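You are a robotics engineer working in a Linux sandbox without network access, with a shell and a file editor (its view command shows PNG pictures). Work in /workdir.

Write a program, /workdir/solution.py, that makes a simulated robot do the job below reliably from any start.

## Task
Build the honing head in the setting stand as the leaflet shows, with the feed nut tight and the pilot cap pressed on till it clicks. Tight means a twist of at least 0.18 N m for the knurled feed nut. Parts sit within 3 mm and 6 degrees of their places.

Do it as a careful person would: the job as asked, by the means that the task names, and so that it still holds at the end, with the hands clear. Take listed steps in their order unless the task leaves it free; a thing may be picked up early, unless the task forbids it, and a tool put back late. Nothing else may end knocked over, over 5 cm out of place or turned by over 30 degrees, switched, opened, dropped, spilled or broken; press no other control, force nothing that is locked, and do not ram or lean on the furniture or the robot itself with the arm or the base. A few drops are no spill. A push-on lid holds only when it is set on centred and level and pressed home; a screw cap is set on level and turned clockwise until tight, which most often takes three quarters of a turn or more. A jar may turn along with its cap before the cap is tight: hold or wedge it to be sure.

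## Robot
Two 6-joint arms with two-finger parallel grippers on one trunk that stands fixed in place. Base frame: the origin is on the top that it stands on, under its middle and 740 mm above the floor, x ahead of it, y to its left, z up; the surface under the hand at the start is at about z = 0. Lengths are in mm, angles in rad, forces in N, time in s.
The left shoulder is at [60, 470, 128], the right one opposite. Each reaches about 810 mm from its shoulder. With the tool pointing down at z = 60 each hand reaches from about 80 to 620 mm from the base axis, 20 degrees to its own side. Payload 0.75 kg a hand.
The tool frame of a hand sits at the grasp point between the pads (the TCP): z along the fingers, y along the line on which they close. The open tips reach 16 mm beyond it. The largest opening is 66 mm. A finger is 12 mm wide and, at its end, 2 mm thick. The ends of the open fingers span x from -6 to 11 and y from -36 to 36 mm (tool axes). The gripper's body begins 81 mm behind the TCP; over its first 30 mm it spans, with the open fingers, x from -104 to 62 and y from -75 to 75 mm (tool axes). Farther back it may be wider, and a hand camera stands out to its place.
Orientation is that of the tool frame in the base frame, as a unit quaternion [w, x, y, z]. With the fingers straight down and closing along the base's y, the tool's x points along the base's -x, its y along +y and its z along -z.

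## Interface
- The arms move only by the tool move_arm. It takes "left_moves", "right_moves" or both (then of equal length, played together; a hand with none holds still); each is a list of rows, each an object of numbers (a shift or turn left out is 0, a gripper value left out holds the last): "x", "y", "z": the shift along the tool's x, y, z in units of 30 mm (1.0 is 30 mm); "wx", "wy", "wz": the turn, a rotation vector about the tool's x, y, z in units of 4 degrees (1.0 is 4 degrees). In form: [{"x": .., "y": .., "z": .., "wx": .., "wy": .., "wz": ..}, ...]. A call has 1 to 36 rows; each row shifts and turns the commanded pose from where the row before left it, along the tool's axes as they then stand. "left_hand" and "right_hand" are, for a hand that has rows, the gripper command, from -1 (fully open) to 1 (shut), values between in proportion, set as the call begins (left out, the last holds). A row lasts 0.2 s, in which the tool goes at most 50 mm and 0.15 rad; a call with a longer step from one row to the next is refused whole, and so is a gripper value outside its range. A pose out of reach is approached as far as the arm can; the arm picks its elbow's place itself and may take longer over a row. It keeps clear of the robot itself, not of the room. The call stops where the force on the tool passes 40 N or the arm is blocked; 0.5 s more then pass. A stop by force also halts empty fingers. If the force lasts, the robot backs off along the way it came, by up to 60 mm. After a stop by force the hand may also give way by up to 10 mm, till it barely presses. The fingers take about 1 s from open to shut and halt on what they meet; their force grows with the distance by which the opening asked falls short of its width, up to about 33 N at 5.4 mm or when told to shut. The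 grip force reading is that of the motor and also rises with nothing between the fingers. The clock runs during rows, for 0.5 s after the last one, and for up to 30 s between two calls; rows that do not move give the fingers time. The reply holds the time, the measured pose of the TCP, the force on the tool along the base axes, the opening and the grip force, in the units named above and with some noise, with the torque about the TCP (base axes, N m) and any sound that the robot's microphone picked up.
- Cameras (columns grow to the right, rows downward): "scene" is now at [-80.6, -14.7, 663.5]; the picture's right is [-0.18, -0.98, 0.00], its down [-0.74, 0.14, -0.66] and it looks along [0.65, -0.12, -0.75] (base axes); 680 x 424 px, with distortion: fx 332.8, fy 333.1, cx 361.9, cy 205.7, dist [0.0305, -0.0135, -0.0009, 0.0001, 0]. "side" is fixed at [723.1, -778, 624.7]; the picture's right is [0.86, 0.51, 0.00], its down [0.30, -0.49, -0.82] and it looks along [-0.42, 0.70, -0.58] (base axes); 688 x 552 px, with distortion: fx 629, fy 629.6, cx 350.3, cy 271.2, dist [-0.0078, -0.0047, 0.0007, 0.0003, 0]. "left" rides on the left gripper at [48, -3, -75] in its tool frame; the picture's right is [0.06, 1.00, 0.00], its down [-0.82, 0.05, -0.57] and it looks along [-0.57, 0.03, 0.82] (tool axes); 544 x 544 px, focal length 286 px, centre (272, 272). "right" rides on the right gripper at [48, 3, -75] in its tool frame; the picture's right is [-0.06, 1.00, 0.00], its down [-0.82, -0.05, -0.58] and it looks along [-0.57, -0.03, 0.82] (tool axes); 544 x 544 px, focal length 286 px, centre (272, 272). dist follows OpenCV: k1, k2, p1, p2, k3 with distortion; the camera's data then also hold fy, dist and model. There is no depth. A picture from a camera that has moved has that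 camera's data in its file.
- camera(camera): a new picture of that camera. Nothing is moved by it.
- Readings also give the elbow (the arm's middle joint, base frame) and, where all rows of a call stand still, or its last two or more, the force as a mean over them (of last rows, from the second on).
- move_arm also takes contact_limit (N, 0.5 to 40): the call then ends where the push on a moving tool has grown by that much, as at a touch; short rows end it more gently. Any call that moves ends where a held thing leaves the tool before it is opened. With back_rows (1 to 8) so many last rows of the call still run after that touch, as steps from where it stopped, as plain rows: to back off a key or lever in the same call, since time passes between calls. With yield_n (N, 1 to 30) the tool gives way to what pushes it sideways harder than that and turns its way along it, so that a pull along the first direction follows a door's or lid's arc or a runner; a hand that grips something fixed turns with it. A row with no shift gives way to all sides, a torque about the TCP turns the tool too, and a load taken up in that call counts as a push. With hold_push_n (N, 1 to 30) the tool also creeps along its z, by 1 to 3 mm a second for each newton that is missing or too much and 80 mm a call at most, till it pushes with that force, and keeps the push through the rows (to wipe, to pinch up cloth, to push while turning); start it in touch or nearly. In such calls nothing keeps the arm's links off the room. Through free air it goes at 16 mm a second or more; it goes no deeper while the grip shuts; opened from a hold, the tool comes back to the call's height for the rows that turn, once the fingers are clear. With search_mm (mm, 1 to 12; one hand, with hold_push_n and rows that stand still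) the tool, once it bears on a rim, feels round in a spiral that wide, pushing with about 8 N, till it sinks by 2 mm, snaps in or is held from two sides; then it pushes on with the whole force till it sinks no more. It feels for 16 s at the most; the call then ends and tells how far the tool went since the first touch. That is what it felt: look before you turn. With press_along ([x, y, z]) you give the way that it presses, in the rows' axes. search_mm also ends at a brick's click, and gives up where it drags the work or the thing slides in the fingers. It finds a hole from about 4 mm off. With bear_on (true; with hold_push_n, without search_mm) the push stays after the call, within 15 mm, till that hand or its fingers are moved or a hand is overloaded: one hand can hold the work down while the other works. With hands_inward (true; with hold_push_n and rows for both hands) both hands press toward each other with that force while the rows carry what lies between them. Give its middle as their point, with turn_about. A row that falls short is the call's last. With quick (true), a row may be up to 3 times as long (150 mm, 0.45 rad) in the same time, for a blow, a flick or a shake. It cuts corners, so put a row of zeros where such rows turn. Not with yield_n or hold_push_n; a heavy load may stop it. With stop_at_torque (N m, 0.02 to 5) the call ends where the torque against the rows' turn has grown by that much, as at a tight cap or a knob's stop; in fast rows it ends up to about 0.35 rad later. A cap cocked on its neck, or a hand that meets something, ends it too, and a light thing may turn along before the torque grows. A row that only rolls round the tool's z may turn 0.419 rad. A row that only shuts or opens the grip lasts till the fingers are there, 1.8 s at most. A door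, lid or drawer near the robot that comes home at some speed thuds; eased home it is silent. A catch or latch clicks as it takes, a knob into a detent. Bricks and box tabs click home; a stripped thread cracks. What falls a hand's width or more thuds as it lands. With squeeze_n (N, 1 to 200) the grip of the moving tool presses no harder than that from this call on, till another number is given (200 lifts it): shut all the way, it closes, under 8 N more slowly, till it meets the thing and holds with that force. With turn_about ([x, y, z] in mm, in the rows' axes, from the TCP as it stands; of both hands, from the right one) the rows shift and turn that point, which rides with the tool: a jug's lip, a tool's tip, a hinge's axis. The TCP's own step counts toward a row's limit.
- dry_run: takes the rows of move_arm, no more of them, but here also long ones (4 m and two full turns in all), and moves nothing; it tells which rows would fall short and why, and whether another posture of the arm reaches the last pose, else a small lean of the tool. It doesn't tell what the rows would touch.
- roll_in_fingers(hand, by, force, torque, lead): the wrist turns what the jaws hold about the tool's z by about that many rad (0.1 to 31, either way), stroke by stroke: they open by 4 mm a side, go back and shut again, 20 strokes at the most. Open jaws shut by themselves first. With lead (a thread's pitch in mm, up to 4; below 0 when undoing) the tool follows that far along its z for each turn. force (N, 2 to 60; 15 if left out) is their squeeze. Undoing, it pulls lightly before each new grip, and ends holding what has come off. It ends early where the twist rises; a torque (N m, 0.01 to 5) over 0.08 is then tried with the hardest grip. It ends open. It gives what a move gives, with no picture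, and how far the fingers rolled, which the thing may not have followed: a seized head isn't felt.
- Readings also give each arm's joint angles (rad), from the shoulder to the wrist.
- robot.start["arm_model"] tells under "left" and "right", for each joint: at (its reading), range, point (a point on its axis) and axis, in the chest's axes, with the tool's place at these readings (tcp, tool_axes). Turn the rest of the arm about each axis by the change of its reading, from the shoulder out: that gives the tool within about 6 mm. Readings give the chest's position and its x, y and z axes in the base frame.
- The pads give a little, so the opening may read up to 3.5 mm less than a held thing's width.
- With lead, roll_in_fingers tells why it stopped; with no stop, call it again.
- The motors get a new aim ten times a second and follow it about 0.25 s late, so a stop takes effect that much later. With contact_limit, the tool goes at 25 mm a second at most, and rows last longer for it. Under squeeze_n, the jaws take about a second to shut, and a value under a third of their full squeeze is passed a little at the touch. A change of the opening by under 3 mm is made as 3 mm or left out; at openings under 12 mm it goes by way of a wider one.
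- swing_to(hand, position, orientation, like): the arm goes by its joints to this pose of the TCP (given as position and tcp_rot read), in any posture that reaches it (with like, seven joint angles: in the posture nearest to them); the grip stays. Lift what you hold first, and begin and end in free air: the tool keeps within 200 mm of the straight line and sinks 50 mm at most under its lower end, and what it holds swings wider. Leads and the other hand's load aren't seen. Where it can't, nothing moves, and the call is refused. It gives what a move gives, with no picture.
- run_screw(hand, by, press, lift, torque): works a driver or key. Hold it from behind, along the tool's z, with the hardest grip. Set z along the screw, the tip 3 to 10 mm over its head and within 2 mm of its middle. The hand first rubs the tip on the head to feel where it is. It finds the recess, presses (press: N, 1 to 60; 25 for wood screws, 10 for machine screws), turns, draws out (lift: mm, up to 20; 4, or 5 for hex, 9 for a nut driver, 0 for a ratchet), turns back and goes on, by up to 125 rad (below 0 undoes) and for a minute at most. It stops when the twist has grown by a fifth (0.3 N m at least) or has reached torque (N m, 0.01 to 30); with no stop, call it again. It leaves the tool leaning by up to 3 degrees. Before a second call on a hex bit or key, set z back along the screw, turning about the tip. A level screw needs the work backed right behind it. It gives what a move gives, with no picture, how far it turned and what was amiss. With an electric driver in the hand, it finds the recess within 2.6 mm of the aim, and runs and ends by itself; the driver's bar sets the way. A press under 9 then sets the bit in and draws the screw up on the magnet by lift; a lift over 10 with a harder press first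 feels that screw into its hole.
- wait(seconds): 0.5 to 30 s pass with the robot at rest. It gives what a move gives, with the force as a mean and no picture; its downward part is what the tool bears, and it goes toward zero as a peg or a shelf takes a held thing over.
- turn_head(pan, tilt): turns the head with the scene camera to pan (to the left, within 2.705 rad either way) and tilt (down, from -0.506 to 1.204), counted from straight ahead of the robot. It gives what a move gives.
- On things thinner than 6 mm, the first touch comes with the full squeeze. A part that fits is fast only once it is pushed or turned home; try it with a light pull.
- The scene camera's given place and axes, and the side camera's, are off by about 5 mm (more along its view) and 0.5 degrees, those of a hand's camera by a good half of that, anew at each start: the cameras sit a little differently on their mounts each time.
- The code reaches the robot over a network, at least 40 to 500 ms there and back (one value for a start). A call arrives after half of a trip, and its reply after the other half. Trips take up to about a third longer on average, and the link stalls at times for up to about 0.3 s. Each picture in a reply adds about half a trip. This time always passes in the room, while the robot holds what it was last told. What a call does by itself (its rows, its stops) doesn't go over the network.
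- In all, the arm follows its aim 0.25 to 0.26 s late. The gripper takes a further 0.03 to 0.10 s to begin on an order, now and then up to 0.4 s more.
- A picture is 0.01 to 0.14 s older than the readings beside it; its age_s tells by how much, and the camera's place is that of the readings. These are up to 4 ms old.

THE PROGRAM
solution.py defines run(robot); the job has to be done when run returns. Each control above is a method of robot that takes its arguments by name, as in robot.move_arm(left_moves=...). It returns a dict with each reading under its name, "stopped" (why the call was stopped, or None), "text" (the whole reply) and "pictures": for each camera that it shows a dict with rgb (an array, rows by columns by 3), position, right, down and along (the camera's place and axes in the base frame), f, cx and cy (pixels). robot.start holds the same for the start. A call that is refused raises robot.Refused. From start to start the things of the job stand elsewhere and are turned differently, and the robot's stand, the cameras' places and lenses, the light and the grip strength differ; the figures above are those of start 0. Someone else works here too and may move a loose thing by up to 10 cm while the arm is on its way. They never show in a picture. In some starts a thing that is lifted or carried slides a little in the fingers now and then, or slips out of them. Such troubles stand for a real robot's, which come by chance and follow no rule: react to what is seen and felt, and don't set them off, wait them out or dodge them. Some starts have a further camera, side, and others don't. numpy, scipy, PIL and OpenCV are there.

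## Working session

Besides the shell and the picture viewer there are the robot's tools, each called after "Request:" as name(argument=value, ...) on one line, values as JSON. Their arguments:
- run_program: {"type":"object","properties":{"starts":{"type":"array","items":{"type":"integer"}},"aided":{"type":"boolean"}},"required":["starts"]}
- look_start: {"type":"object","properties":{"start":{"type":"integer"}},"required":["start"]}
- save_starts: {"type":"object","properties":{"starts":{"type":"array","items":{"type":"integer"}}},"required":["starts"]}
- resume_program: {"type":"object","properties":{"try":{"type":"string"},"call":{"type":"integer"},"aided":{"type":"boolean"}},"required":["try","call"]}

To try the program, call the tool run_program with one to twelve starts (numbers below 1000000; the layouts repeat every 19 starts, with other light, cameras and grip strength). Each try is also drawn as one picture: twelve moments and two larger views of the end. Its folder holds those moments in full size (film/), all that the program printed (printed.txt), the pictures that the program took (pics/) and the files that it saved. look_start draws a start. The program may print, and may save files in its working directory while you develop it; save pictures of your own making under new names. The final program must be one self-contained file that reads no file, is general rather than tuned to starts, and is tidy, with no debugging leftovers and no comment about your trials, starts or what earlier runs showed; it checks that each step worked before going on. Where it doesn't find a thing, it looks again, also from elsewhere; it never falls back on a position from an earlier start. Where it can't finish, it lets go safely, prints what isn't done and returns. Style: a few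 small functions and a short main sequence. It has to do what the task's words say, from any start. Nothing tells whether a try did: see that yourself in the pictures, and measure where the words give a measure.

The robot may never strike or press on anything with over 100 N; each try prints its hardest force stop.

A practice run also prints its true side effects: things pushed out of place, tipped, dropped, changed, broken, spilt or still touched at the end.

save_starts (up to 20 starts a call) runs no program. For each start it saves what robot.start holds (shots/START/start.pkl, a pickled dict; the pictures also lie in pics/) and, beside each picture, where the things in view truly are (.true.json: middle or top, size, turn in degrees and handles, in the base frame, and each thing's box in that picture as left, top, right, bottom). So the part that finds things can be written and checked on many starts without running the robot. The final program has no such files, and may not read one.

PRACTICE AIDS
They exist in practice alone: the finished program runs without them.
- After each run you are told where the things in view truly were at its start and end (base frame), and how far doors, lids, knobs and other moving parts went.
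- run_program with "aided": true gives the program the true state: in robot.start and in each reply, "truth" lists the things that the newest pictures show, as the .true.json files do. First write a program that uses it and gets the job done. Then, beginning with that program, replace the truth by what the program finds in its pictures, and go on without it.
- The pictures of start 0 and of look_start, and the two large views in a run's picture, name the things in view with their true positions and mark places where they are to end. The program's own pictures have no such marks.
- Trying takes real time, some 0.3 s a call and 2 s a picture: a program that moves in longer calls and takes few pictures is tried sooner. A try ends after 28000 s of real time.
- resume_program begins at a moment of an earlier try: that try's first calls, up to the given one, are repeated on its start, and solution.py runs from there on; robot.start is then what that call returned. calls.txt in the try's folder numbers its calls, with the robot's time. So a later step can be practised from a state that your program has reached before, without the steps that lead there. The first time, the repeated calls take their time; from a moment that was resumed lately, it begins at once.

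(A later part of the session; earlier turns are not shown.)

```bash
cd /workdir/dev/src; cat h_find.py
```

```text
# ---------------------------------------------------------------- measuring how a part rests

LEAST_SCORE = {"body": 0.3, "stone": 0.35, "cone": 0.28, "cup": 0.3, "spring": 0.2, "washer": 0.28, "nut": 0.22, "cap": 0.3}
CONVINCING = 0.7


def colour_match(sights, others, seated):
    """How well the colours suit these (view, thing, evidence) sights.

    A loose grey thing has to stand out from the table, and a stone's carrier must not have the abrasive's colour.
    """
    def share(solid, unseen):
        return np.concatenate([[unseen] * 4] + [on_skin(view, thing, solid, likeness(view, kind) if seated else evidence, others)
                                                for view, thing, evidence in sights]).mean()

    kind = sights[0][1].kind
    if seated or kind in HUES:
        return share(0, 0.4) - (share(1, 0) if kind == "stone" else 0)
    return np.mean([contrast(*sight, 0, 0)[0] for sight in sights])


class Stance:
    """A guess at how a part rests, with its doubt (sideways, height, tilt, yaw, roll) and a handicap for rarer ways."""

    def __init__(self, thing, doubt, handicap=0.0, job=None, seat=None):
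        self.thing, self.cov, self.handicap, self.job, self.seat = thing, doubt_about(thing, *doubt), handicap, job, seat

    def fit(self, views, evidences, others):
        """Fits the guess to one view after the other and rates it."""
        thing, cov, fits, sights = self.thing, self.cov, [], []
        for view, evidence in zip(views, evidences):
            doubt = doubt_in(view, thing.pose)
            fit = locate(view, thing, cov + doubt, others, samples=8)
            fits.append(fit)
            sights.append((view, thing.at(fit.pose), evidence))
            gain = cov @ np.linalg.inv(cov + doubt)
            thing = thing.at(thing.pose @ twist(gain @ untwist(inv(thing.pose) @ fit.pose)))
            cov = cov - gain @ (cov + doubt - np.linalg.inv(np.linalg.inv(cov + doubt) + fit.info)) @ gain.T
        edges = sum(fit.score * fit.count for fit in fits) / (10 + sum(fit.count for fit in fits))
        colour = colour_match(sights, others, self.job)
        self.thing, self.score = thing, edges + 0.3 * colour - self.handicap
        self.detail = np.r_[[fit.score for fit in fits], edges, colour]  #DBG
        if not self.job:
            self.score -= 0.04 * np.clip(abs(rest_gap(thing, others)) - 1, 0, 6)
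        self.seen = edges > LEAST_SCORE[thing.kind] and colour > 0.22
        return self

    @property
    def seated(self):
        return self.job and self.thing.pose[2, 3] < self.seat[2, 3] + 3 and self.thing.pose[2, 2] > np.cos(6 * DEG)


def doubt_about(thing, sideways, height, tilt, yaw, roll):
    """The covariance of a thing's pose from doubts about its middle, in mm and degrees."""
    cov = carry_over(spread(sideways, sideways, height, tilt, tilt, yaw), shift(*-thing.middle) @ thing.pose)
    return cov + spread(0, 0, 0, 0, 0, 0 if thing.kind in ROUND else roll)


def rest_gap(thing, others):
    """How far the thing floats over everything else, or sinks into it."""
    points = apply(thing.pose, thing.shape.points)
    return min([points[:, 2].min()] + [other.shape.gap(apply(inv(other.pose), points), np.zeros(len(points)))
                                       for other in others if other.exact])


def tops_near(cell, point, reach):
    """The heights of the table and of the fixtures' flat tops near the point."""
    return {0} | {hull[:, 2].max() for kind in FIXTURES for hull in SHAPES[kind].hulls if np.ptp(hull, axis=0)[:2].min() > 14
                  and (np.abs(apply(inv(cell.things[kind].pose), point) - hull.mean(0)) - np.ptp(hull, axis=0) / 2)[:2].max() < reach}


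def seat_stances(part, job, seats):
    """The part sitting in one of these seats of the job, or stuck on its way down to it."""
    for seat in (job.anchor.pose @ seat for seat in seats):
        lean = 1.5 if part.kind == "stone" else 0.05
        yield Stance(part.at(seat), (0.7, 0.3, lean, 0.01, 2.5), 0, job, seat)
        for height in np.arange(7, job.entry, 12):
            yield Stance(part.at(shift(z=height) @ seat), (1.5, 4, 8 if part.kind in ROUND else 2, 0.01, 2.5), 0.07, job, seat)


def free_stances(cell, part, views, evidences):
    """The part standing, lying or leaning near where it is thought to be: the likeliest guesses for each in turn."""
    tops, pixel = tops_near(cell, part.middle, 25 + part.shape.middle[2] / 2), views[0].project(part.middle)
    for poses, doubt, handicap in ((upright_poses, (2.5, 0.2, 0.05, 0.01, 6), 0), (lying_poses, (3, 0.2, 0.5, 7, 6), 0.04),
                                   (leaning_poses, (4, 4, 9, 9, 12), 0.08))[:2 + (len(tops) > 1)]:
        guesses = (set_at(views[0], pixel, part.at(shift(z=top) @ pose)) for top in tops for pose in poses(part.kind))
        slid = [contrast(views[0], guess, evidences[0], 32) for guess in guesses]
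        rated = [(score + contrast(views[1], thing, evidences[1], 5)[0], thing) for score, thing in slid]
        yield [Stance(thing, doubt, handicap) for _, thing in sorted(rated, key=first, reverse=True)[:4]]


def measure(cell, part, views, seated, freely=True, least=0.38):
    """Takes over the stance that suits the views best: one of the seated ones, or a free one. Tells whether any does."""
    others, fitted = cell.others(part), []
    evidences = [evidence_for(view, part.kind, others) for view in views]
    for stances in itertools.chain([seated], free_stances(cell, part, views, evidences) if freely else []):
        fitted += [stance for stance in stances if stance.fit(views, evidences, others).seen and stance.score > least]
        say_stances(part, stances)  #DBG
        if any(stance.score > CONVINCING for stance in fitted):
            break
    if fitted:
        best = max(fitted, key=lambda stance: stance.score)
        part.pose, part.exact = best.thing.pose, True
        part.base = (best.job.anchor.base or best.job.anchor) if best.seated else None
        say("measured", part.kind, float(best.score), part.middle, part.pose[:3, 2], part.base and part.base.kind); truth(part.kind)  #DBG
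    return bool(fitted)


def seen_share(thing, eye, others):
    """About how much of what the thing can show of its colour is seen from the eye."""
    return len(thing.in_sight(thing.shape.skins[0][:60], eye, others)) / 25


def look_at(cell, thing, earlier=(), distance=95):
    """A view of the thing from above, from a direction unlike those of the earlier views."""
    def cost(option):
        arm, joints = option
        eye = (forward(arm.side, joints + arm.offsets) @ arm.mount)[:3, 3]
        ray, *old_rays = ((each - thing.middle) / norm(each - thing.middle) for each in [eye] + [view.pose[:3, 3] for view in earlier])
        effort = strain(joints) + 0.3 * np.abs(joints - arm.joints).max() + norm(thing.middle - shoulder(arm.side)) / 600
        return (effort + norm(eye - thing.middle) / 150 + 6 * sum(max(0.55 - norm(ray - old), 0) for old in old_rays)
                + 2 * abs(ray[2] - 0.85) - 4 * min(seen_share(thing, eye, cell.others(thing)), 0.8) + cell.whim())

    distances = distance + 0.75 * thing.shape.middle[2] + np.array([0, 40, 90])
    options = [(arm, joints) for arm in cell.arms for joints in cell.viewpoints(arm, thing.middle, distances)]
    for arm, joints in sorted(options, key=cost)[:5]:
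        if cell.route(arm, joints, 28):
            cell.travel(arm, joints, 28)
            return cell.look(arm)
    return None


def examine(cell, part):
    """Measures from two sides how and where the part rests, and its loose neighbours too. Tells whether it is there."""
    seated = [stance for job in (job_for(cell, part), pockets_for(cell, part))
              for stance in seat_stances(part, job, job.seats[:None if part.kind == "stone" else 1])
              if norm((stance.thing.middle - part.middle)[:2]) < 30]
    views = [look_at(cell, part)]
    views.append(views[0] and look_at(cell, part, views))
    if not all(views) or not measure(cell, part, views, seated):
        return False
    for thing in cell.others(part):
        if thing.kind in LOOSE and not thing.exact and norm((thing.middle - part.middle)[:2]) < 125:
            measure(cell, thing, views, [], least=0.55)
    return True


# ---------------------------------------------------------------- searching the table

HEAD_TURNS = ((-0.1, 0.97), (-0.5, 1.15), (0.3, 1.1))
NOWHERE = shift(z=5000)
LOOSE = ("cap", "spring", "cone", "washer", "cup", "body", "nut")


def head_view(cell, pan, tilt):
    """A picture from the head's camera with the arms out of the way, set right by the stand once that is known."""
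    cell.park()
    cell.robot.turn_head(pan=pan, tilt=tilt)
    picture = cell.robot.camera(camera="scene")["pictures"]["scene"]
    view, stand = View(picture), cell.things.get("stand")
    keep_picture(view, picture, "scene")  #DBG
    if stand and stand.exact:
        fit = locate(view, stand, 2 * doubt_in(view, stand.pose), cell.others(stand))
        if fit.score > 0.3:
            view.pose = stand.pose @ inv(fit.pose) @ view.pose
    view.balance(cell.table, cell.others())
    return view


def find_fixtures(cell, view):
    """Starts the list of things anew with the leaflet, the fixtures and the stones in the rack's pockets."""
    things = cell.things = {"robot": cell.things["robot"]}
    guesses = [shift(*place) for place in grid(range(400, 721, 80), range(-300, 301, 150), [0])]
    fit = locate(view, Thing("leaflet", guesses[0]), spread(35, 70, 1, 0.3, 0.3, 7), cell.others(), guesses, samples=6)
    if fit.score < 0.3:
        raise Failed("the leaflet is not in sight")
    things["leaflet"] = Thing("leaflet", level(fit.pose))
    for kind in FIXTURES:
        found = spot(view, kind, evidence_for(view, kind, cell.others()))
        if not found:
            raise Failed("the %s is not in sight" % kind)
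        thing = found[0][1]
        things[kind] = thing.at(level(locate(view, thing, spread(4, 4, 0.1, 0.1, 0.1, 5), cell.others()).pose))
        view.balance(cell.table, cell.others())
        for y in POCKETS if kind == "rack" else ():
            stone = things["stone %d" % y] = Thing("stone", things[kind].pose @ shift(0, y, POCKET_FLOOR) @ spin(np.pi))
            stone.base = things[kind]
    things.update({kind: Thing(kind, NOWHERE) for kind in LOOSE})


def survey(cell, view):
    """Notes where the view shows the loose things, unless it agrees with what is known."""
    leaflet = cell.things["leaflet"]
    fit = locate(view, leaflet, spread(30, 30, 1, 0.3, 0.3, 5), cell.others(leaflet))
    if fit.score > 0.4:
        leaflet.pose = level(fit.pose)
    for part in cell.others():
        if part.pose is NOWHERE or part.kind in LEAST_SCORE and not part.base and seen_share(part, view.pose[:3, 3], cell.others(part)) > 0.6:
            evidence = evidence_for(view, part.kind, cell.others(part))
            for score, thing in spot(view, part.kind, evidence)[:1]:
                if score > max(contrast(view, part, evidence, 8)[0] + 0.2, 0.5) and norm(thing.middle - part.middle) > 25 * part.exact:
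                    part.pose, part.exact = thing.pose, False
                    say("spotted", part.kind, float(score), part.middle); truth(part.kind)  #DBG


def overviews(cell, near):
    """Views of the table from the head, then of one patch after the other from a hand, the nearest first."""
    for turn in HEAD_TURNS:
        yield head_view(cell, *turn)
    for patch in sorted(grid((90, 270, 450), range(-480, 400, 170), [0]), key=lambda patch: norm(patch - near)):
        yield look_at(cell, Thing("cup", shift(*patch)), distance=190)


def leads(cell, part):
    """Poses at which the part may be: where it was last seen, then whatever looks like it in the overviews."""
    tried = [part.middle]
    if part.pose is not NOWHERE:
        yield part.pose
    for view in filter(None, overviews(cell, tried[0])):
        for score, thing in spot(view, part.kind, evidence_for(view, part.kind, cell.others(part)))[:3]:
            if score > 0.55 and norm(np.array(tried) - thing.middle).min() > 25:
                tried.append(thing.middle)
                yield thing.pose


def find(cell, part):
    """Looks for the part until a hand's camera has measured it. The hands stay high while the tall body may be anywhere."""
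    cell.floor = 160 * (part.kind == "body")
    if not part.base:
        survey(cell, head_view(cell, *HEAD_TURNS[0]))
    for pose in leads(cell, part):
        part.pose, part.exact = pose, False
        if examine(cell, part):
            cell.floor = 0
            return
        part.base = None
    part.pose = NOWHERE
    raise Failed("it is nowhere to be seen")
```

```bash
cd /workdir/dev/src; cat i_steps.py j_main.py; cat ../dbg.py
```

```text
# ---------------------------------------------------------------- handling parts

SNUG = spread(0.8, 0.5, 0.8, 0.7, 0.9, 0.7)
SLIPPED = spread(4, 1, 4, 2, 7, 2)
BODY_PLAY = spread(0.4, 0.4, 0.2, 0.15, 0.15, 1.5)
NUDGES = ((0, 0), (0, 0), (1, 0), (-1, 0), (0, 1), (0, -1), (0, 0))


class Hold:
    """A part in the fingers: its pose in the tool as gripped and as last measured, and the opening it was gripped at."""

    def __init__(self, arm, part, grasp):
        """The pads centre the part, and turn a stone until its faces lie flat on them."""
        askew = ((grasp.azimuth + 45) % 90 - 45) * DEG * (part.kind == "stone")
        pose = inv(arm.pose) @ part.pose @ spin(askew)
        self.gripped = self.pose = shift(y=-apply(pose, grasp.point)[1]) @ pose
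        self.part, self.width = part, arm.opening
        self.roll_doubt = spread(0, 0, 0, 0, 0, 2.5 * (part.kind == "body" and part.pose[2, 2] < 0.9))


def check_hold(cell, arm, view):
    """Measures where the held part sits in the fingers; it may have slid."""
    hold = arm.hold
    if abs(arm.opening - hold.width) > 3:
        raise Failed("it has left the fingers")
    view.blockers.pop()
    snug, slipped = (locate(view, hold.part.at(view.tool @ hold.gripped),
                            carry_over(doubt, shift(*-TIP) @ hold.gripped) + hold.roll_doubt, cell.others(), samples=samples)
                     for doubt, samples in ((SNUG, 6), (SLIPPED, 16)))
    if slipped.score > max(snug.score + 0.06, LEAST_SCORE[hold.part.kind]):
        hold.gripped = hold.pose = inv(view.tool) @ slipped.pose
        say("   SLIPPED")  #DBG
    elif snug.score > LEAST_SCORE[hold.part.kind]:
        hold.pose = inv(view.tool) @ snug.pose
    view.blockers.append(hold.part.at(view.tool @ hold.pose))


def confirm(cell, arm, part, grasp):
    """Measures the part once more from where the hand is about to take it."""
    view = cell.look(arm)
    tilt = 1.5 if part.base or part.pose[2, 2] < 0.999 else 0.1
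    fit = locate(view, part, doubt_about(part, 2, 0.7, tilt, tilt, 2) + doubt_in(view, part.pose), cell.others(part))
    colour = colour_match([(view, part.at(fit.pose), evidence_for(view, part.kind, cell.others(part)))], cell.others(part), part.base)
    say("   confirm", float(fit.score), float(colour)); truth(part.kind)  #DBG
    if fit.score < LEAST_SCORE[part.kind] or colour < 0.15 or norm(apply(fit.pose - part.pose + np.eye(4), grasp.point) - grasp.point) > 7:
        part.exact, part.base = False, None
        raise Failed("it is not where it was seen")
    part.pose = fit.pose


def pick(cell, arm, part, grasp):
    """Takes the part and lifts it clear."""
    arm.grip(wide_for(grasp))
    cell.travel(arm, arm.joints_for(part.pose @ grasp.tool @ shift(z=-BACK_OFF)))
    confirm(cell, arm, part, grasp)
    part.base, part.exact = None, False
    tool = shift(z=cell.whim() - cell.whim()) @ part.pose @ grasp.tool
    arm.glide(tool @ shift(z=-24), TIP, 12)
    arm.glide(tool @ shift(z=-13), TIP, 10, 1.3)
    arm.glide(tool, TIP, 7, 1.0)
    arm.grip(0)
    if abs(arm.opening + 1 - grasp.width) > 2.5:
        raise Failed("the fingers did not close on it")
    arm.hold = Hold(arm, part, grasp)
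    arm.line(shift(z=12) @ arm.pose, 6)
    arm.line(shift(z=40) @ arm.target, 14)
    check_hold(cell, arm, cell.look(arm, ()))
    rise_clear(cell, arm)
    stamp(part.kind, "picked"); truth(part.kind)  #DBG


def observe(cell, arm, job):
    """Measures the held part and the job's anchor in one picture. Returns the anchor's pose."""
    anchor = job.anchor
    view = cell.look(arm, FIXTURES if anchor.kind == "robot" else [(anchor.base or anchor).kind])
    check_hold(cell, arm, view)
    if anchor.kind == "body" and arm.hold.part.kind == "stone":
        fit = locate(view, anchor, BODY_PLAY + doubt_in(view, anchor.pose), cell.others(anchor))
        if fit.score > 0.35 and fit.count > 100:
            anchor.pose = anchor.pose @ spin(untwist(inv(anchor.pose) @ fit.pose)[5])
            return fit.pose
    return anchor.pose


def lower(arm, seat, job):
    """Lets the held part down towards the seat step by step. Tells whether it got to where it is let go."""
    def height():
        return (arm.pose @ arm.hold.pose)[2, 3] - seat[2, 3]

    goal = job.entry + 7
    while height() > job.release + 1 and height() - goal < 7.5:
        if height() > job.entry - 3:
            goal -= 4
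            arm.glide(shift(z=goal) @ seat @ inv(arm.hold.pose), arm.hold.pose[:3, 3], 4)
        else:
            goal -= np.clip(height() - job.release - 1, 3, 9)
            arm.line(shift(z=goal) @ seat @ inv(arm.hold.pose), 3)
        say("   lower", float(goal), float(height()), (arm.pose @ arm.hold.pose - seat)[:2, 3], arm.reply[arm.side + "_ft_force"])  #DBG
    return height() < max(job.release, 0) + 3.5


def insert(cell, arm, job):
    """Carries the held part over the best of the job's seats and lets it down. Returns that seat."""
    hold = arm.hold
    seat = best_seat(cell, arm, hold.part, inv(hold.pose), hold.width, job, slack=1.5)[1]
    if seat is None:
        raise Failed("it cannot be set in as it is held")
    cell.travel(arm, arm.joints_for(shift(z=job.hover) @ job.anchor.pose @ seat @ inv(hold.pose), -0.03))
    for nudge in NUDGES:
        for height, tolerance in ((job.entry + 15, np.inf), (job.entry + 7, 0.7)):
            place = shift(*nudge) @ observe(cell, arm, job) @ seat
            arm.glide(shift(z=height) @ place @ inv(hold.pose), hold.pose[:3, 3], 8, tolerance)
        truth(hold.part.kind)  #DBG
        if lower(arm, place, job):
            return seat
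        stamp("BLOCKED"); cell.look(arm, ()); truth(hold.part.kind)  #DBG
        arm.line(shift(z=job.entry + 20) @ place @ inv(hold.pose), 8)
    raise Failed("it does not go in")


def rise_clear(cell, arm):
    """Lifts the hand straight up until there is room round it."""
    rise = 0
    while (rise < 130 and cell.gap(arm, arm.joints_for(shift(z=rise) @ arm.target, -1), arm.opening, hold=arm.hold) < 15
           and arm.joints_for(shift(z=rise + 10) @ arm.target, -0.03) is not None):
        rise += 10
    if rise:
        arm.line(shift(z=rise) @ arm.target, 15)


def set_down(cell, arm, job):
    """Sets the held part in one of the job's seats, draws the hand back and checks that the part sits there."""
    seat = insert(cell, arm, job)
    part, width, arm.hold = arm.hold.part, arm.hold.width, None
    part.pose = job.anchor.pose @ seat
    arm.line(arm.pose)
    arm.grip(width + (6 if part.kind == "stone" else 10))
    arm.line(arm.target @ shift(z=-BACK_OFF), 12)
    rise_clear(cell, arm)
    if job.anchor.kind != "robot":
        views = [cell.look(arm, [(job.anchor.base or job.anchor).kind])]
        measure(cell, part, views, list(seat_stances(part, job, [seat])), freely=False)
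        part.exact = bool(part.base)


def free_hands(cell):
    """After a mishap: notes what has fallen, sets down what is still held and lifts the hands clear."""
    for arm in cell.arms:
        if arm.hold:
            part = arm.hold.part
            arm.grip(0)
            part.pose = level(shift(*apply(arm.pose @ arm.hold.pose, part.shape.middle)))
            if abs(arm.opening - arm.hold.width) > 3:
                arm.hold = None
        if not arm.hold and arm.opening < FULL_OPENING - 3:
            arm.grip(arm.opening + 10)
        rise_clear(cell, arm)
        if arm.hold:
            for stop in stopovers(cell, part):
                if best_seat(cell, arm, part, inv(arm.hold.pose), arm.hold.width, stop, slack=1.5)[0] < 8 - 4 * cell.whim():
                    return set_down(cell, arm, stop)
            raise Failed("there is no place to set it down")


def install(cell, kind):
    """Takes a part of this kind a step nearer to its place in the head. Tells whether it is there."""
    stand = cell.things["stand"]
    parts = [thing for thing in cell.others() if thing.kind == kind and thing.base is not stand]
    for stray in [part for part in parts if not part.base][:1]:
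        find(cell, stray)
        if stray.base is stand:
            return True
        parts = [stray]
    part, job = next_move(cell, parts, job_for(cell, parts[0]))
    if not part.exact:
        find(cell, part)
    cost, arm, grasp = best_grasp(cell, part, job)
    if cost < np.inf:
        say("grasp", part.kind, arm.side, float(cost), (part.pose @ grasp.tool)[:3, 2], grasp.width, "to", job.anchor.kind)  #DBG
        pick(cell, arm, part, grasp)
        set_down(cell, arm, job)
    return part.base is stand


# ---------------------------------------------------------------- working from above

NUT_SEAT, THREAD_PITCH = 128, 1.05


def hand_over_head(cell, part, height, opening):
    """Brings the better hand, pointing straight down, until its finger tips are 12 mm over this height on the part."""
    def cost(option):
        arm, tool = option
        stages = [(tool @ spin(angle) @ shift(z=-back), opening) for back, angle in ((0, 0), (0, 1), (25, 1), (50, 0))]
        return rate(cell, arm, stages, part, np.inf, 3) + cell.whim()

    axis = part.pose @ shift(z=height + TIP[2])
    arm, tool = min(((arm, axis @ turn @ pointing(0, 0)) for arm in cell.arms for turn in turns(15)), key=cost)
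    arm.grip(opening)
    cell.travel(arm, arm.joints_for(tool @ shift(z=-50)))
    cell.look(arm, ["stand"])
    arm.glide(shift(*apply(part.pose, (0, 0, height + TIP[2] + 12)) - tool[:3, 3]) @ tool, TIP, 12)
    return arm


def aim_tips(arm, point, aside, step, tolerance):
    """Shifts the hand until this point lies between its finger tips, `aside` from the tool's axis."""
    tips = (aside, 0, TIP[2])
    arm.glide(shift(*point - apply(arm.target, tips)) @ arm.target, tips, step, tolerance)


def tighten(cell):
    """Screws the nut down in strokes of the wrist until the twist rises, then twists it as hard as the fingers can."""
    body, nut = cell.things["body"], cell.things["nut"]
    arm = hand_over_head(cell, nut, 4, 46)
    sign, tight_before = joint_signs(arm.side)[5], False

    def take(last_joint, aside):
        arm.roll(last_joint - sign * arm.goal[5])
        aim_tips(arm, apply(nut.pose, (0, 0, 4)), aside, 6, 0.8)
        arm.grip(0)
        if abs(arm.opening - 31) > 2.5:
            raise Failed("the fingers did not close on the nut")

    def leave():
        arm.grip(46)
        arm.line(shift(z=10) @ arm.target)

    for _ in range(14):
        take(-2.6, 1)
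        arm.line(shift(z=-2) @ arm.target)
        start, stopped = arm.joints[5], arm.roll(5.2, stop_at_torque=0.16)
        height = (inv(body.pose) @ nut.pose)[2, 3] - sign * (arm.joints[5] - start) * THREAD_PITCH / (2 * np.pi)
        nut.pose = body.pose @ shift(z=max(height, NUT_SEAT))
        leave()
        if stopped:
            take(0, 3)
            tight = arm.roll(0.4, 0.05, stop_at_torque=0.19)
            arm.roll(0.25, 0.08)
            leave()
            say("tight", tight, float(height))  #DBG
            if tight and (tight_before or height < NUT_SEAT + 1):
                nut.pose = body.pose @ shift(z=NUT_SEAT)
                arm.line(shift(z=35) @ arm.target, 12)
                cell.look(arm, ()); truth("nut")  #DBG
                return True
            tight_before = tight
    raise Failed("the nut does not get tight")


def press_cap(cell):
    """Pushes the cap down with the finger tips until it clicks."""
    cap = cell.things["cap"]
    if not any("snap" in arm.heard for arm in cell.arms):
        arm = hand_over_head(cell, cap, 18, 3)
        aim_tips(arm, apply(cap.pose, (0, 0, 23)), 4, 6, 0.7)
        start = arm.target
        while "snap" not in arm.heard and arm.push < 30 and start[2, 3] - arm.target[2, 3] < 50 and start[2, 3] - arm.pose[2, 3] < 13:
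            arm.line(shift(z=-3) @ arm.target)
            say("   press", float(start[2, 3] - arm.pose[2, 3]), arm.reply[arm.side + "_ft_force"], (arm.pose - start)[:2, 3])  #DBG
        arm.line(shift(z=35) @ start, 8)
        cell.look(arm, ()); truth("cap")  #DBG
        if "snap" not in arm.heard:
            raise Failed("it has not clicked")
    return True


# ---------------------------------------------------------------- the job

def prepare(cell):
    """Finds everything on the table and calibrates the hands' cameras and the arms."""
    for arm in cell.arms:
        arm.grip(FULL_OPENING)
        arm.swing(PARKED)
        arm.calibrate_camera()
    view = head_view(cell, *HEAD_TURNS[0] + RANDOM.normal(0, 0.1, 2) * cell.retrying)
    find_fixtures(cell, view)
    survey(cell, view)
    cell.calibration, cell.floor = Calibration(cell.arms, [cell.things[kind] for kind in FIXTURES]), 160
    left, right = cell.arms
    cell.calibrate(right, ["stand", "stand", "strip", "stand"])
    cell.calibrate(left, ["stand", "rack", "holder", "rack"])
    return cell.things["stand"].exact and cell.things["rack"].exact


def persist(cell, name, step):
    """Repeats the step until it has worked. Tells whether it has."""
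    cell.retrying = False
    for _ in range(10):
        try:
            if cell.retrying:
                free_hands(cell)
            if step(cell):
                checkpoint(cell, name)  #DBG
                return True
            checkpoint(cell, "again")  #DBG
        except Failed as trouble:
            print("%s: %s" % (name, trouble))
            cell.retrying = True
            stamp("TROUBLE", trouble); checkpoint(cell, "trouble")  #DBG
    return False


def withdraw(cell):
    cell.park()
    return True


def setting(kind):
    return "setting in the " + kind, functools.partial(install, kind=kind)


STEPS = [("finding the things", prepare), setting("body"), *[setting("stone")] * 4, setting("cone"), setting("cup"),
         setting("spring"), setting("washer"), setting("nut"), ("tightening the nut", tighten), setting("cap"),
         ("pressing the cap on", press_cap)]


def run(robot):
    robot = Spy(robot)  #DBG
    cell = Cell(robot)
    undone = list(itertools.dropwhile(lambda step: persist(cell, *step), STEPS))
    if undone:
        persist(cell, "letting go", lambda cell: free_hands(cell) or True)
    persist(cell, "withdrawing", withdraw)
    print("not done: " + ", ".join(name for name, _ in undone) if undone else "done")

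import pickle, time, os
np.set_printoptions(precision=2, suppress=True, linewidth=170)
DBG = dict(out=None, n=0, robot=None, live=False, time=0)
def say(*a):
    if DBG['live']: print(*['%.2f' % x if isinstance(x, float) else x for x in a], file=DBG['out'], flush=True)
    elif DBG.get('echo'): print(*['%.2f' % x if isinstance(x, float) else x for x in a])
def dump(x):
    if DBG['live']:
        with open('fits.pkl', 'ab') as f: pickle.dump(x, f)
def keep_picture(view, picture, cam):
    DBG['n'] += 1; view.id = DBG['n']
    if DBG['live']:
        meta = {k: v for k, v in picture.items() if k != 'rgb'}
        dump(('pic', view.id, cam, meta, cv2.imencode('.png', picture['rgb'])[1], view.pose, getattr(view, 'joints', None), getattr(view, 'tool', None), DBG['robot'].opening(cam)))
def pack(t): return (t.kind, t.pose)
def record(view, thing, cov, others, guesses, fit):
    dump(('fit', getattr(view, 'id', 0), pack(thing), cov, [pack(o) for o in others], guesses, fit.pose, fit.info, fit.score, fit.count, view.pose))
    d = untwist(inv(thing.pose) @ fit.pose)
    say('   fit', '#%d' % getattr(view, 'id', 0), thing.kind, float(fit.score), fit.count, d[:3], d[3:] / DEG)
class Spy:
    STD = ('time', 'left_', 'right_', 'chest', 'head', 'left joints', 'right joints', 'stops so far')
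    def __init__(s, robot):
        s.r = robot; s.start = robot.start; s.Refused = robot.Refused; s.last = robot.start; s.n = 0
        DBG.update(out=open('log.txt', 'w'), live=True, robot=s)
    def opening(s, cam): return s.last.get(cam + '_opening')
    def __getattr__(s, name):
        def call(**kw):
            if s.last['time'] > DBG.get('limit', 1150): raise SystemExit('TIME')
            r = getattr(s.r, name)(**kw); s.n += 1
            if 'left_position' in r:
                s.last = r
                dump(('call', s.n, name, kw, {k: v for k, v in r.items() if k not in ('pictures', 'truth')}))
                x = ' | '.join(l for l in r['text'].split('\n') if not l.startswith(s.STD))
                if x: say('   >>', s.n, name, x[:400])
            if r.get('truth'):
                s.truth = r['truth']
                if name == 'camera': dump(('true', DBG['n'] + 1, r['truth']))
            return r
        return call
def stamp(*a):
    r = DBG['robot']
    if r: say('==', *a, '| call', r.n, 't', r.last['time'], 'cpu', time.process_time(), 'MB', __import__('resource').getrusage(0).ru_maxrss // 1024)
def checkpoint(cell, name):
    r = DBG['robot']
    if not r: return
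    stamp(name)
    key = {id(t): k for k, t in cell.things.items()}
    state = dict(things={k: (t.kind, t.pose, t.base and key[id(t.base)], t.exact) for k, t in cell.things.items()},
                 arms=[{k: v for k, v in a.__dict__.items() if k not in ('hold', 'reply', 'robot')} for a in cell.arms],
                 hold=[a.hold and (key[id(a.hold.part)], {k: v for k, v in a.hold.__dict__.items() if k != 'part'}) for a in cell.arms],
                 cal=cell.calibration and {k: v for k, v in cell.calibration.__dict__.items() if k not in ('arms', 'fixtures')}, call=r.n, last={k: v for k, v in r.last.items() if k != 'pictures'},
                 extra={k: v for k, v in cell.__dict__.items() if k not in ('robot', 'arms', 'things', 'calibration')})
    pickle.dump(state, open('cp_%03d_%s.pkl' % (r.n, name.split()[-1]), 'wb'))
def restore(robot, path):
    s = pickle.load(open(path, 'rb')); robot.start = robot.last = s['last']; robot.n = s['call']; cell = Cell(robot)
    cell.things = {k: Thing(*v[:2]) for k, v in s['things'].items()}; cell.__dict__.update(s['extra'])
    for k, v in s['things'].items(): cell.things[k].base, cell.things[k].exact = v[2] and cell.things[v[2]], v[3]
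    for a, d, h in zip(cell.arms, s['arms'], s['hold']):
        a.__dict__.update(d)
        if np.allclose(a.goal, PARKED): a.goal = PARKED
        if h: a.hold = Hold.__new__(Hold); a.hold.__dict__.update(h[1]); a.hold.part = cell.things[h[0]]
    cell.calibration = Calibration(cell.arms, [cell.things[k] for k in FIXTURES]); cell.calibration.__dict__.update(s['cal'])
    return cell
def say_stances(part, stances):
    for s in sorted(stances, key=lambda s: -s.score)[:3]:
        say('   stance', part.kind, 'seat' if s.job else 'free', float(s.handicap), float(s.score), s.detail, s.thing.middle, s.thing.pose[:3, 2], '%.0f' % (np.arctan2(s.thing.pose[1, 0], s.thing.pose[0, 0]) / DEG))
def truth(name):
    r = DBG['robot']
    if r and hasattr(r, 'truth'): say('   TRUTH', name, [(t['centre'], t['yaw'], t['tilt']) for t in r.truth if name in t['name']])
```

```bash
cd /workdir/dev; cat v4.py; echo ------; cat v5.py; echo -----; cat v2.py; echo ----; cat v6.py; echo ---; cat rp.py; echo ---; cat u6.py; cat lg.sh seg.sh; cat env.py
```

```text
import sys
from v2 import *
import time
SL = spread(3, 0.5, 3, 0.7, 6, 0.7)
def telling(view, thing, cov, others):
    points, normals = view.visible(thing, others)
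    if len(points) < 12: return 0
    misses, strengths = view.match(view.project(points, thing.pose), normals, 1)
    slopes = view.slopes(points, thing.pose, normals)
    lev = (slopes @ np.linalg.inv(slopes.T @ slopes / 30 + np.linalg.inv(cov)) * slopes).sum(1)
    return np.average(strengths * np.exp(-0.5 * (misses / 0.7) ** 2), weights=lev)
rng=np.random.default_rng(1)
kind=sys.argv[1]; R=[]
t0=time.time()
for n,h in enumerate(H):
    if h['run'].startswith('24') and kind=='stone' and n%3: continue
    v=mk(h); gripped=inv(v.tool)@h['start']; others=[Thing(*o) for o in h['others'] if o[0]!='fingers']
    part=Thing(kind,h['start']); mid=lambda p: apply(p,part.shape.middle)
    good=abs(mid(h['start'])[2]-h['truth']['centre'][2])<2.3 and abs(tilt(h['start'])-h['truth']['tilt'])<1.6
    if not good: continue
    ref=locate(v,part,carry_over(SNUG,shift(*-TIP)@gripped),others,samples=6).pose
    for case in ('none','slid'):
        g=inv(v.tool)@ref if case=='slid' else gripped
        if case=='slid':
            sl=rng.uniform(2,11 if kind in('stone','body','cone') else 4)*(1 if rng.random()<0.8 else -1.5); a=rng.uniform(-7,7)*DEG
            g=shift(*TIP-(0,0,4))@pitch(a)@shift(*-TIP+(0,0,4))@g@shift(z=sl)
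        start=v.tool@g; piv=shift(*-TIP)@g; cs,cl=carry_over(SNUG,piv),carry_over(SL,piv)
        fits=[locate(v,part.at(start),cs,others,samples=6)]+[locate(v,part.at(start@shift(z=z)),cl,others,samples=8) for z in (-10,-5,0,5,12,20)]
        row=[]
        for f in fits:
            d=untwist(inv(ref)@f.pose)
            col=colour=0
            if kind=='stone':
                v.tones=getattr(v,'tones',None)
                if v.tones is None: v.balance(Thing('table',shift(300)),others)
                like=likeness(v,'stone'); th=part.at(f.pose)
                colour=np.r_[[.4]*4,on_skin(v,th,0,like,others)].mean()-np.r_[[0]*4,on_skin(v,th,2,like,others)].mean()
            row.append((f.score,telling(v,part.at(f.pose),cl,others),colour,norm(d[:2]),d[2],norm(d[3:5])/DEG,surprise(f.pose,start,cl)))
        R.append((h['run'],h['id'],case,np.array(row)))
pickle.dump(R,open('h_%s.pkl'%kind,'wb')); print(kind,len(R),time.time()-t0)
------
import pickle,numpy as np
np.set_printoptions(precision=2,suppress=True,linewidth=200)
def rule(w,c,margin,pen,sub):
    def f(r):
        s=(1-w)*r[:,0]+w*r[:,1]+c*r[:,2]-pen*r[:,6]; s[0]+=margin
        idx=np.array(sub); return r[idx[s[idx].argmax()]]
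    return f
rules={'old':rule(0,0,.06,0,[0,3]),'multi':rule(0,0,.06,0,range(7)),'lev':rule(1,0,.06,0,range(7)),'lev.1':rule(1,0,.1,0,range(7)),'mix':rule(.5,0,.08,0,range(7)),'mix+c':rule(.5,0.3,.08,0,range(7)),'lev+c':rule(1,0.3,.1,0,range(7)),'lev.14':rule(1,0.3,.14,0,range(7)),'best':None}
for k in 'stone body cone cup spring washer nut cap'.split():
    R=pickle.load(open('h_%s.pkl'%k,'rb')); s=k.ljust(7)
    for name,f in rules.items():
        o=[]
        for case in ('none','slid'):
            E=np.array([(f(r) if f else r[(r[:,3]+abs(r[:,4])/2).argmin()]) for _,_,c,r in R if c==case])
            o.append('%2d'%round(100*np.mean((E[:,3]>1.3)|(abs(E[:,4])>2.5))))
        s+=' | %s %s'%(name,'/'.join(o))
    print(s)
R=pickle.load(open('h_stone.pkl','rb'))
f=rules['lev+c']
n=0
for run,i,c,r in R:
    e=f(r)
    if (e[3]>1.3 or abs(e[4])>2.5):
        b=r[(r[:,3]+abs(r[:,4])/2).argmin()]
        print(run,i,c,e,'| best',b,'| snug',r[0,:2])
-----
from logs import *
import sys
H=[h for h in pickle.load(open('held.pkl','rb')) if h['kind']==sys.argv[1]]
def mk(h):
    e=h['pic']; pic=dict(e[3]); pic['rgb']=cv2.imdecode(e[4],1); v=View(pic); v.pose=h['pose']; v.tool=v.pose@inv(inv(e[7])@e[5]); v.opening=e[8]; v.id=h['id']
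    v.blockers=[Thing('fingers',v.tool,fingers_shape(round(v.opening,1)))]
    return v
def tilt(p): return np.arccos(np.clip(p[2,2],-1,1))/DEG
if __name__=='__main__':
  print(len(H))
  for h in H:
    if len(sys.argv)>2 and not h['run'].startswith(sys.argv[2]): continue
    v=mk(h); gripped=inv(v.tool)@h['start']; others=[Thing(*o) for o in h['others'] if o[0]!='fingers']
    part=Thing(h['kind'],h['start'])
    fits=[locate(v,part,carry_over(d,shift(*-TIP)@gripped),others,samples=s) for d,s in ((SNUG,6),(SLIPPED,16))]
    mid=lambda p: apply(p,part.shape.middle)
    s='%s #%d w%.0f true z %.0f tilt %.0f | start dz %.1f t %.1f'%(h['run'],h['id'],v.opening,h['truth']['centre'][2],h['truth']['tilt'],mid(h['start'])[2]-h['truth']['centre'][2],tilt(h['start']))
    for f in fits:
        d=untwist(inv(h['start'])@f.pose)
        s+=' | %.2f dz %4.1f t %4.1f [%4.1f %4.1f %4.1f]'%(f.score,mid(f.pose)[2]-h['truth']['centre'][2],tilt(f.pose),d[0],d[2],d[4]/DEG)
    print(s)
----
import glob,re,sys,collections,numpy as np
S=collections.defaultdict(list)
for f in sorted(glob.glob('/workdir/runs/%s_start*/log.txt'%sys.argv[1])):
    seq=[];kind=None
    for l in open(f):
        if l.startswith('grasp'): kind=l.split()[1]+'>'+l.split()[-1]
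        if l.startswith('   lower'):
            a=l.replace('[',' ').replace(']',' ').replace(',',' ').split(); seq.append([float(x) for x in a[1:8]])
        elif seq and (l.startswith('   grip') or 'BLOCKED' in l):
            s=np.array(seq); lag=s[:,1]-s[:,0]; seq=[]
            run3=max([lag[i:i+3].min() for i in range(len(lag)-2)] or [0])
            S[kind,'BLOCKED' in l].append((lag.max(),run3,s[:,6].max(),np.hypot(*s[-1,2:4]),s[-1,1]))
np.set_printoptions(precision=1,suppress=True,linewidth=200)
for k,v in sorted(S.items()):
    v=np.array(v); print(k,len(v)); 
    for n,c in zip(('lag','run3','force','side','end'),v.T): print('    ',n,np.sort(c)[-12:])
---
from logs import *
import env,os,re
from q10 import offline_cell
def cell_at(run,pat,idx=0):
    f=sorted(glob.glob(folder(run)+'/cp_*%s.pkl'%pat))
    if len(f)<=idx or not f: return None
    class R: pass
    cell=restore(R(),f[idx]); cell.call=int(re.search(r'cp_(\d+)',f[idx])[1])
    for t in cell.things.values():
        if t.pose[2,3]==5000: t.pose=NOWHERE
    return cell
def pics_by_call(L):
    n=0; out=[]
    for x in L:
        if x[0]=='call': n=x[1]
        if x[0]=='pic': out.append((n,x[1],x[2]))
    return out
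def hand_view(L,i,cell):
    v=view_of(L,i); F=[x for x in L if x[0]=='fit' and x[1]==i]
    if F: v.pose=F[-1][10]
    v.doubt=spread(.7,.7,.7,.2,.2,.2); v.blockers=[Thing('fingers',v.tool,fingers_shape(round(v.opening,1)))] if v.tool is not None else []
    v.balance(cell.table,cell.others()); return v
---
from q10 import *
import env
def truth_cell(n):
    cell=offline_cell(n); tr=all_truth(n); T=cell.things
    for a in cell.arms: a.mount=frame((47.6,-3*SIDES[a.side],-75.5))@np.array([[0.06,-0.82,-0.57,0],[1,0.05,0.03,0],[0,-0.57,0.82,0],[0,0,0,1]]); a.joints=a.goal=PARKED
    rack=np.mean([t['centre'] for t in tr if 'stone' in t['name']],0)*[1,1,0]
    for k,d in (('rack',(0,0)),('stand',(30,-240)),('holder',(120,-50)),('strip',(110,-480))): T[k]=Thing(k,shift(*rack[:2]+d)); T[k].exact=True
    lf=[t for t in tr if 'leaflet' in t['name']]
    T['leaflet']=Thing('leaflet',true_pose(lf[0],'leaflet') if lf else shift(rack[0]+330,-100))
    for y in POCKETS: s=T['stone %d'%y]=Thing('stone',T['rack'].pose@shift(0,y,6)@spin(np.pi)); s.base=T['rack']
    for k in LOOSE:
        t=[t for t in tr if k in t['name']][0]; c=np.array(t['centre'])
        T[k]=Thing(k,shift(*c[:2])@resting(k,t['yaw'],0,0,c[2]))
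        if n==14 and k=='body': T[k].pose=shift(*c[:2])@resting(k,float(os.environ.get('YAW',0)),90,float(os.environ.get('ROLL',20)),21)
        if k=='washer' and n in (5,12,13,16): T[k].pose=shift(*c[:2])@resting(k,0,25,0,c[2])
    return cell
import os,sys
if __name__=='__main__':
  for n in map(int,sys.argv[1:]):
    cell=truth_cell(n); T=cell.things; cell.floor=160; t0=time.process_time()
    s='L%d views '%n+' '.join('%s%d'%(k[:3],len(cell.viewpoints(a,T[k].middle,(200,240,290)))) for a,ks in zip(cell.arms,(('stand','rack','holder'),('stand','strip'))) for k in ks)
    s+=' body %s |'%[len(cell.viewpoints(a,T['body'].middle,95+58+np.array([0,40,90]))) for a in cell.arms]; cell.floor=0
    for kind in ['body']+['stone']*4+['cone','cup','spring','washer','nut','cap']:
        for _ in range(4):
            parts=[t for t in cell.others() if t.kind==kind and t.base is not T['stand']]; parts=[p for p in parts if not p.base] or parts
            nv=sum(len(cell.viewpoints(a,parts[0].middle,95+0.75*parts[0].shape.middle[2]+np.array([0,40,90]))) for a in cell.arms)
            try: part,job=next_move(cell,parts,job_for(cell,parts[0]))
            except Failed as e: s+=' %s FAILED'%kind; break
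            c,arm,g=best_grasp(cell,part,job); c2,seat=best_seat(cell,arm,part,g.tool,g.width,job)
            s+=' %s:%s%.1f%s%s'%(kind[:3],arm.side[0],c,'' if job.anchor.kind in('body','stand') else '>'+job.anchor.kind[:2],'' if nv>8 else '(v%d)'%nv)
            part.pose=job.anchor.pose@seat; part.base=None if job.anchor.kind=='robot' else (job.anchor.base or job.anchor)
            if part.base is T['stand']: break
    print(s,'cpu %.0f'%(time.process_time()-t0),flush=True)
#!/bin/bash
grep -v "   fit\|glide\|travel\|lower\|sight\|grip\|TRUTH\|stance\|^spotted\|^mount\|== trouble\|   roll\|   press" /workdir/runs/$(printf %03d $1)_start$2/log.txt | sed 's/ cpu.*//' | cut -c1-${W:-140}
#!/bin/bash
# seg.sh RUN START 'from-regex' 'to-regex' [nth]
awk -v a="$3" -v b="$4" -v n="${5:-1}" '$0~a{c++} c>=n{print; if($0~b && seen) exit; seen=1}' /workdir/runs/$(printf %03d $1)_start$2/log.txt | grep -v "sight\|travel\|fit #[0-9]* \(stand\|rack\|holder\|strip\|leaflet\)" | python3 -c "
import sys,re
for l in sys.stdin:
    l=re.sub(r' cpu.*','',l.rstrip())
    if 'TRUTH stone' in l:
        ts=eval(l.split('stone',1)[1]); l='   TRUTH '+str([t for t in ts if t[0][2] not in (37,79) or t[2]])
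    l=re.sub(r'\s+',' ',l).replace('[ ','[')
    print(l[:${W:-110}])
"
import build
exec(compile(build.source(),'sol','exec'))
```

```bash
cd /workdir/dev; python3 v5.py | head -30; ls; du -sh ../runs; df -h /workdir | tail -1
```

```text
stone   | old  1/43 | multi  2/23 | lev  7/15 | lev.1  4/17 | mix  3/18 | mix+c  3/16 | lev+c  3/14 | lev.14  2/17 | best  0/10
body    | old  0/32 | multi  0/ 3 | lev  0/ 3 | lev.1  0/ 3 | mix  0/ 3 | mix+c  0/ 3 | lev+c  0/ 3 | lev.14  0/ 3 | best  0/ 0
cone    | old  0/21 | multi  3/ 0 | lev  3/ 0 | lev.1  3/ 0 | mix  3/ 0 | mix+c  3/ 0 | lev+c  3/ 0 | lev.14  0/ 0 | best  0/ 0
cup     | old  0/ 0 | multi  0/ 0 | lev  0/ 0 | lev.1  0/ 0 | mix  0/ 0 | mix+c  0/ 0 | lev+c  0/ 0 | lev.14  0/ 0 | best  0/ 0
spring  | old  0/ 5 | multi 32/55 | lev 36/55 | lev.1 18/55 | mix 23/55 | mix+c 23/55 | lev+c 18/55 | lev.14 18/45 | best  0/ 0
washer  | old  0/ 0 | multi  0/ 0 | lev  0/ 0 | lev.1  0/ 0 | mix  0/ 0 | mix+c  0/ 0 | lev+c  0/ 0 | lev.14  0/ 6 | best  0/ 0
nut     | old  0/ 0 | multi  0/ 0 | lev  0/ 0 | lev.1  0/ 0 | mix  0/ 0 | mix+c  0/ 0 | lev+c  0/ 0 | lev.14  0/ 0 | best  0/ 0
cap     | old  0/ 0 | multi  0/ 0 | lev  0/ 0 | lev.1  0/ 0 | mix  0/ 0 | mix+c  0/ 0 | lev+c  0/ 0 | lev.14  0/ 0 | best  0/ 0
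21_0 19 slid [ 0.62  0.56  0.78  1.41 -1.41  2.45  8.67] | best [ 0.62  0.57  0.73  0.13  0.12  0.09 11.88] | snug [0.5  0.35]
21_0 21 slid [0.51 0.39 0.65 2.1  0.88 2.74 7.61] | best [0.51 0.39 0.6  1.12 2.09 3.15 5.7 ] | snug [0.49 0.32]
24_116 23 slid [0.45 0.35 0.35 6.04 7.15 7.65 1.26] | best [ 0.44  0.33  0.39  6.01 -2.02  5.42 12.51] | snug [0.43 0.3 ]
24_116 45 slid [0.45 0.37 0.32 2.82 2.54 2.27 2.64] | best [ 0.45  0.35  0.32  1.79 -3.02  0.55 11.  ] | snug [0.44 0.3 ]
24_116 49 none [ 0.56  0.46  0.36  1.29 -3.78  2.06  2.27] | best [ 0.53  0.36  0.37  0.22 -0.7   0.29  0.11] | snug [0.53 0.36]
24_116 49 slid [ 0.56  0.45  0.36  1.47 -3.75  2.1   0.16] | best [0.53 0.39 0.35 0.13 0.25 0.85 3.97] | snug [0.56 0.45]
24_116 54 slid [ 0.55  0.46  0.34  2.68 -0.11  3.18 10.63] | best [ 0.56  0.45  0.37  1.36 -1.27  0.79 12.17] | snug [0.49 0.33]
24_116 63 slid [0.5  0.44 0.35 1.43 0.11 4.68 2.9 ] | best [0.5  0.44 0.35 1.43 0.11 4.68 2.9 ] | snug [0.43 0.32]
24_116 76 slid [0.51 0.35 0.28 1.88 4.78 1.99 0.16] | best [ 0.53  0.38  0.35  1.72 -0.18  0.89  2.82] | snug [0.51 0.35]
24_116 81 slid [  0.44   0.33   0.23   2.62 -13.08   2.73   0.09] | best [ 0.42  0.39  0.35  0.4   0.27  2.47 20.85] | snug [0.44 0.33]
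24_116 85 slid [ 0.58  0.5   0.35  3.35 -0.14  4.66  2.93] | best [0.57 0.41 0.37 1.9  1.76 1.95 0.79] | snug [0.56 0.36]
24_116 90 slid [0.52 0.41 0.34 1.45 1.43 1.35 9.88] | best [ 0.51  0.39  0.34  1.18  1.15  0.9  10.41] | snug [0.48 0.34]
24_116 99 slid [0.43 0.36 0.36 5.28 2.69 5.96 0.85] | best [ 0.46  0.41  0.38  0.43 -1.87  1.8   2.52] | snug [0.43 0.36]
24_116 103 slid [ 0.57  0.46  0.35  2.62 -1.72  3.19 15.83] | best [ 0.57  0.46  0.35  2.62 -1.72  3.19 15.83] | snug [0.53 0.32]
24_116 108 slid [0.46 0.33 0.32 2.13 3.25 3.65 0.16] | best [0.5  0.4  0.36 0.27 0.02 2.16 2.16] | snug [0.46 0.33]
24_116 121 slid [0.48 0.33 0.11 0.31 8.44 1.18 0.17] | best [ 0.51  0.35  0.33  1.66 -1.45  0.73 11.25] | snug [0.48 0.33]
25_118 39 slid [0.65 0.5  0.34 2.39 0.77 4.18 9.25] | best [0.65 0.5  0.34 2.39 0.77 4.18 9.25] | snug [0.5  0.31]
25_122 48 none [ 0.82  0.79  0.4   1.3  -0.11  1.47  0.22] | best [0.77 0.54 0.4  0.   0.   0.   0.16] | snug [0.77 0.54]
25_122 48 slid [ 0.82  0.78  0.4   1.36 -0.03  1.32  5.08] | best [ 0.82  0.78  0.4   1.36 -0.03  1.32  5.08] | snug [0.61 0.4 ]
25_122 49 none [ 0.83  0.79  0.4   1.62 -0.25  2.05  0.25] | best [ 0.8   0.56  0.4   0.   -0.    0.    0.15] | snug [0.8  0.56]
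25_122 49 slid [ 0.83  0.78  0.4   1.72 -0.02  1.62  2.41] | best [0.78 0.53 0.4  0.49 0.75 1.69 1.41] | snug [0.69 0.45]
25_122 52 none [ 0.83  0.79  0.4   1.77 -0.27  2.21  0.48] | best [0.82 0.57 0.4  0.   0.   0.   0.41] | snug [0.82 0.57]
build.py
c1.py
cols.pkl
crop.py
d1.py
dbg.py
e1.py
e2.py
e3.py
e4.py
e5.py
e6.py
ed.py
env.py
exams.pkl
g1.py
g2.py
g3.py
g4.py
g5.py
g6.py
geo.py
h_body.pkl
h_cap.pkl
h_cone.pkl
h_cup.pkl
h_nut.pkl
h_spring.pkl
h_stone.pkl
h_washer.pkl
held.pkl
k1.py
k2.py
k3.py
k4.py
k5.py
keepout.pkl
kin.py
kin_7_0.pkl
kin_7_12.pkl
lg.sh
lib0.py
lib1.py
logs.py
o1.txt
o2.txt
pnp.py
q1.py
q10.py
q2.py
q3.py
q4.py
q5.py
q6.py
q7.py
q8.py
q9.py
rp.py
s1.py
s2.py
s3.py
s4.py
scenes.pkl
seg.sh
sheet.py
src
src_021
src_023
src_024
src_025
t1.py
t2.py
t3.py
t4.py
t5.py
t6.py
t7.py
truthcell.py
u1.py
u10.py
u11.py
u2.py
u3.py
u4.py
u5.py
u6.py
u7.py
u8.py
u9.py
v1.py
v2.py
v3.py
v4.py
v5.py
v6.py
vis.py
x1.py
x2.py
x3.py
x3a.py
x4a.py
x4b.py
x4c.py
x4d.py
x4e.py
x5.py
x6.py
x_dry.py
3.8G	../runs
/dev/vda        252G  5.6G   76G   7% /
```

```bash
cd /workdir/dev; W=170 ./seg.sh 25 129 'measured nut' 'tight True' 2 | grep -v "glide\|fit #" | tail -60
```

```text
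 lower 1.39 0.70 [0.27 0.51] [0.7, 2.5, 3.2]
 grip 40.80 40.90 0.00
 stance nut seat 0.00 0.83 [0.58 0.55 0.93] [222.3 -47.57 156.98] [0. 0. 1.] 150
 stance nut seat 0.07 0.79 [0.62 0.58 0.93] [222.09 -47.65 157.94] [0.01 0.03 1. ] 150
 stance nut seat 0.07 0.67 [0.49 0.46 0.94] [222.02 -47.99 160.05] [0.02 0.03 1. ] 150
measured nut 0.83 [222.3 -47.57 156.98] [0. 0. 1.] stand
 TRUTH nut [([220.0, -50.0, 158.0], 57.0, 0)]
== setting in the nut | call 387 t 606.40
 grip 46 45.80 0.00
 roll -2.02 -2.60 [-0.06, -0.01, -0.07] 45.80 False
 grip 0 30.80 21.10
 roll 5.20 2.57 [-0.11, -0.14, 0.09] 30.80 False
 grip 46 45.80 0.10
 roll -5.20 -2.59 [0.08, 0.05, -0.09] 45.80 False
 grip 0 30.80 21.00
 roll 5.20 2.59 [0.02, -0.15, 0.1] 30.80 False
 grip 46 45.80 0.10
 roll -5.20 -2.58 [0.06, -0.02, -0.07] 45.80 False
 grip 0 31.10 21.50
 roll 5.20 2.58 [0.11, -0.21, 0.13] 31.10 False
 grip 46 46.20 0.00
 roll -5.20 -2.60 [-0.02, -0.02, -0.06] 46.20 False
 grip 0 31.10 20.90
 roll 5.20 2.57 [0.12, 0.03, 0.09] 31.10 False
 grip 46 45.80 0.00
 roll -5.20 -2.60 [-0.06, 0.0, -0.04] 45.80 False
 grip 0 31.10 21.20
 roll 5.20 2.57 [0.02, 0.05, 0.09] 31.10 False
 grip 46 46.20 0.00
 roll -5.20 -2.60 [-0.05, 0.0, -0.04] 46.20 False
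 grip 0 30.80 20.60
 roll 5.20 2.57 [0.07, 0.09, 0.07] 30.80 False
 grip 46 45.80 0.10
 roll -5.20 -2.60 [-0.08, -0.02, -0.04] 45.80 False
 grip 0 30.80 20.80
 roll 5.20 2.58 [0.16, -0.12, 0.07] 30.80 False
 grip 46 45.80 0.00
 roll -5.20 -2.60 [-0.02, -0.01, -0.05] 45.80 False
 grip 0 31.10 21.10
 >> 456 move_arm stopped in row 6 (right hand): the torque grew by the amount asked; the commanded pose is now the measured one
 roll 5.20 -0.82 [-0.01, -0.01, -0.23] 30.80 True
 grip 46 45.80 0.00
 roll 0.82 -0.03 [0.03, -0.04, 0.03] 45.80 False
 grip 0 30.80 21.00
 roll 0.40 0.39 [-0.03, 0.12, 0.46] 31.10 False
 roll 0.25 0.64 [-0.1, 0.05, 0.28] 31.10 False
 grip 46 46.20 0.00
tight False 128.14
 roll -3.25 -2.58 [0.06, -0.05, -0.09] 46.20 False
 grip 0 31.10 20.90
 >> 477 move_arm stopped in row 6 (right hand): the held thing left the tool; the commanded pose is now the measured one
 roll 5.20 -0.39 [0.09, -0.03, -0.05] 0.00 True
 grip 46 46.20 0.00
 roll 0.39 -0.02 [0.03, 0.06, 0.04] 46.20 False
 grip 0 30.80 21.30
 >> 487 move_arm stopped in row 4 (right hand): the torque grew by the amount asked; the commanded pose is now the measured one
 roll 0.40 0.16 [-0.03, 0.19, -0.13] 30.80 True
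 roll 0.25 0.38 [0.01, 0.13, 0.27] 31.10 False
 grip 46 45.80 0.10
tight True 127.77
```

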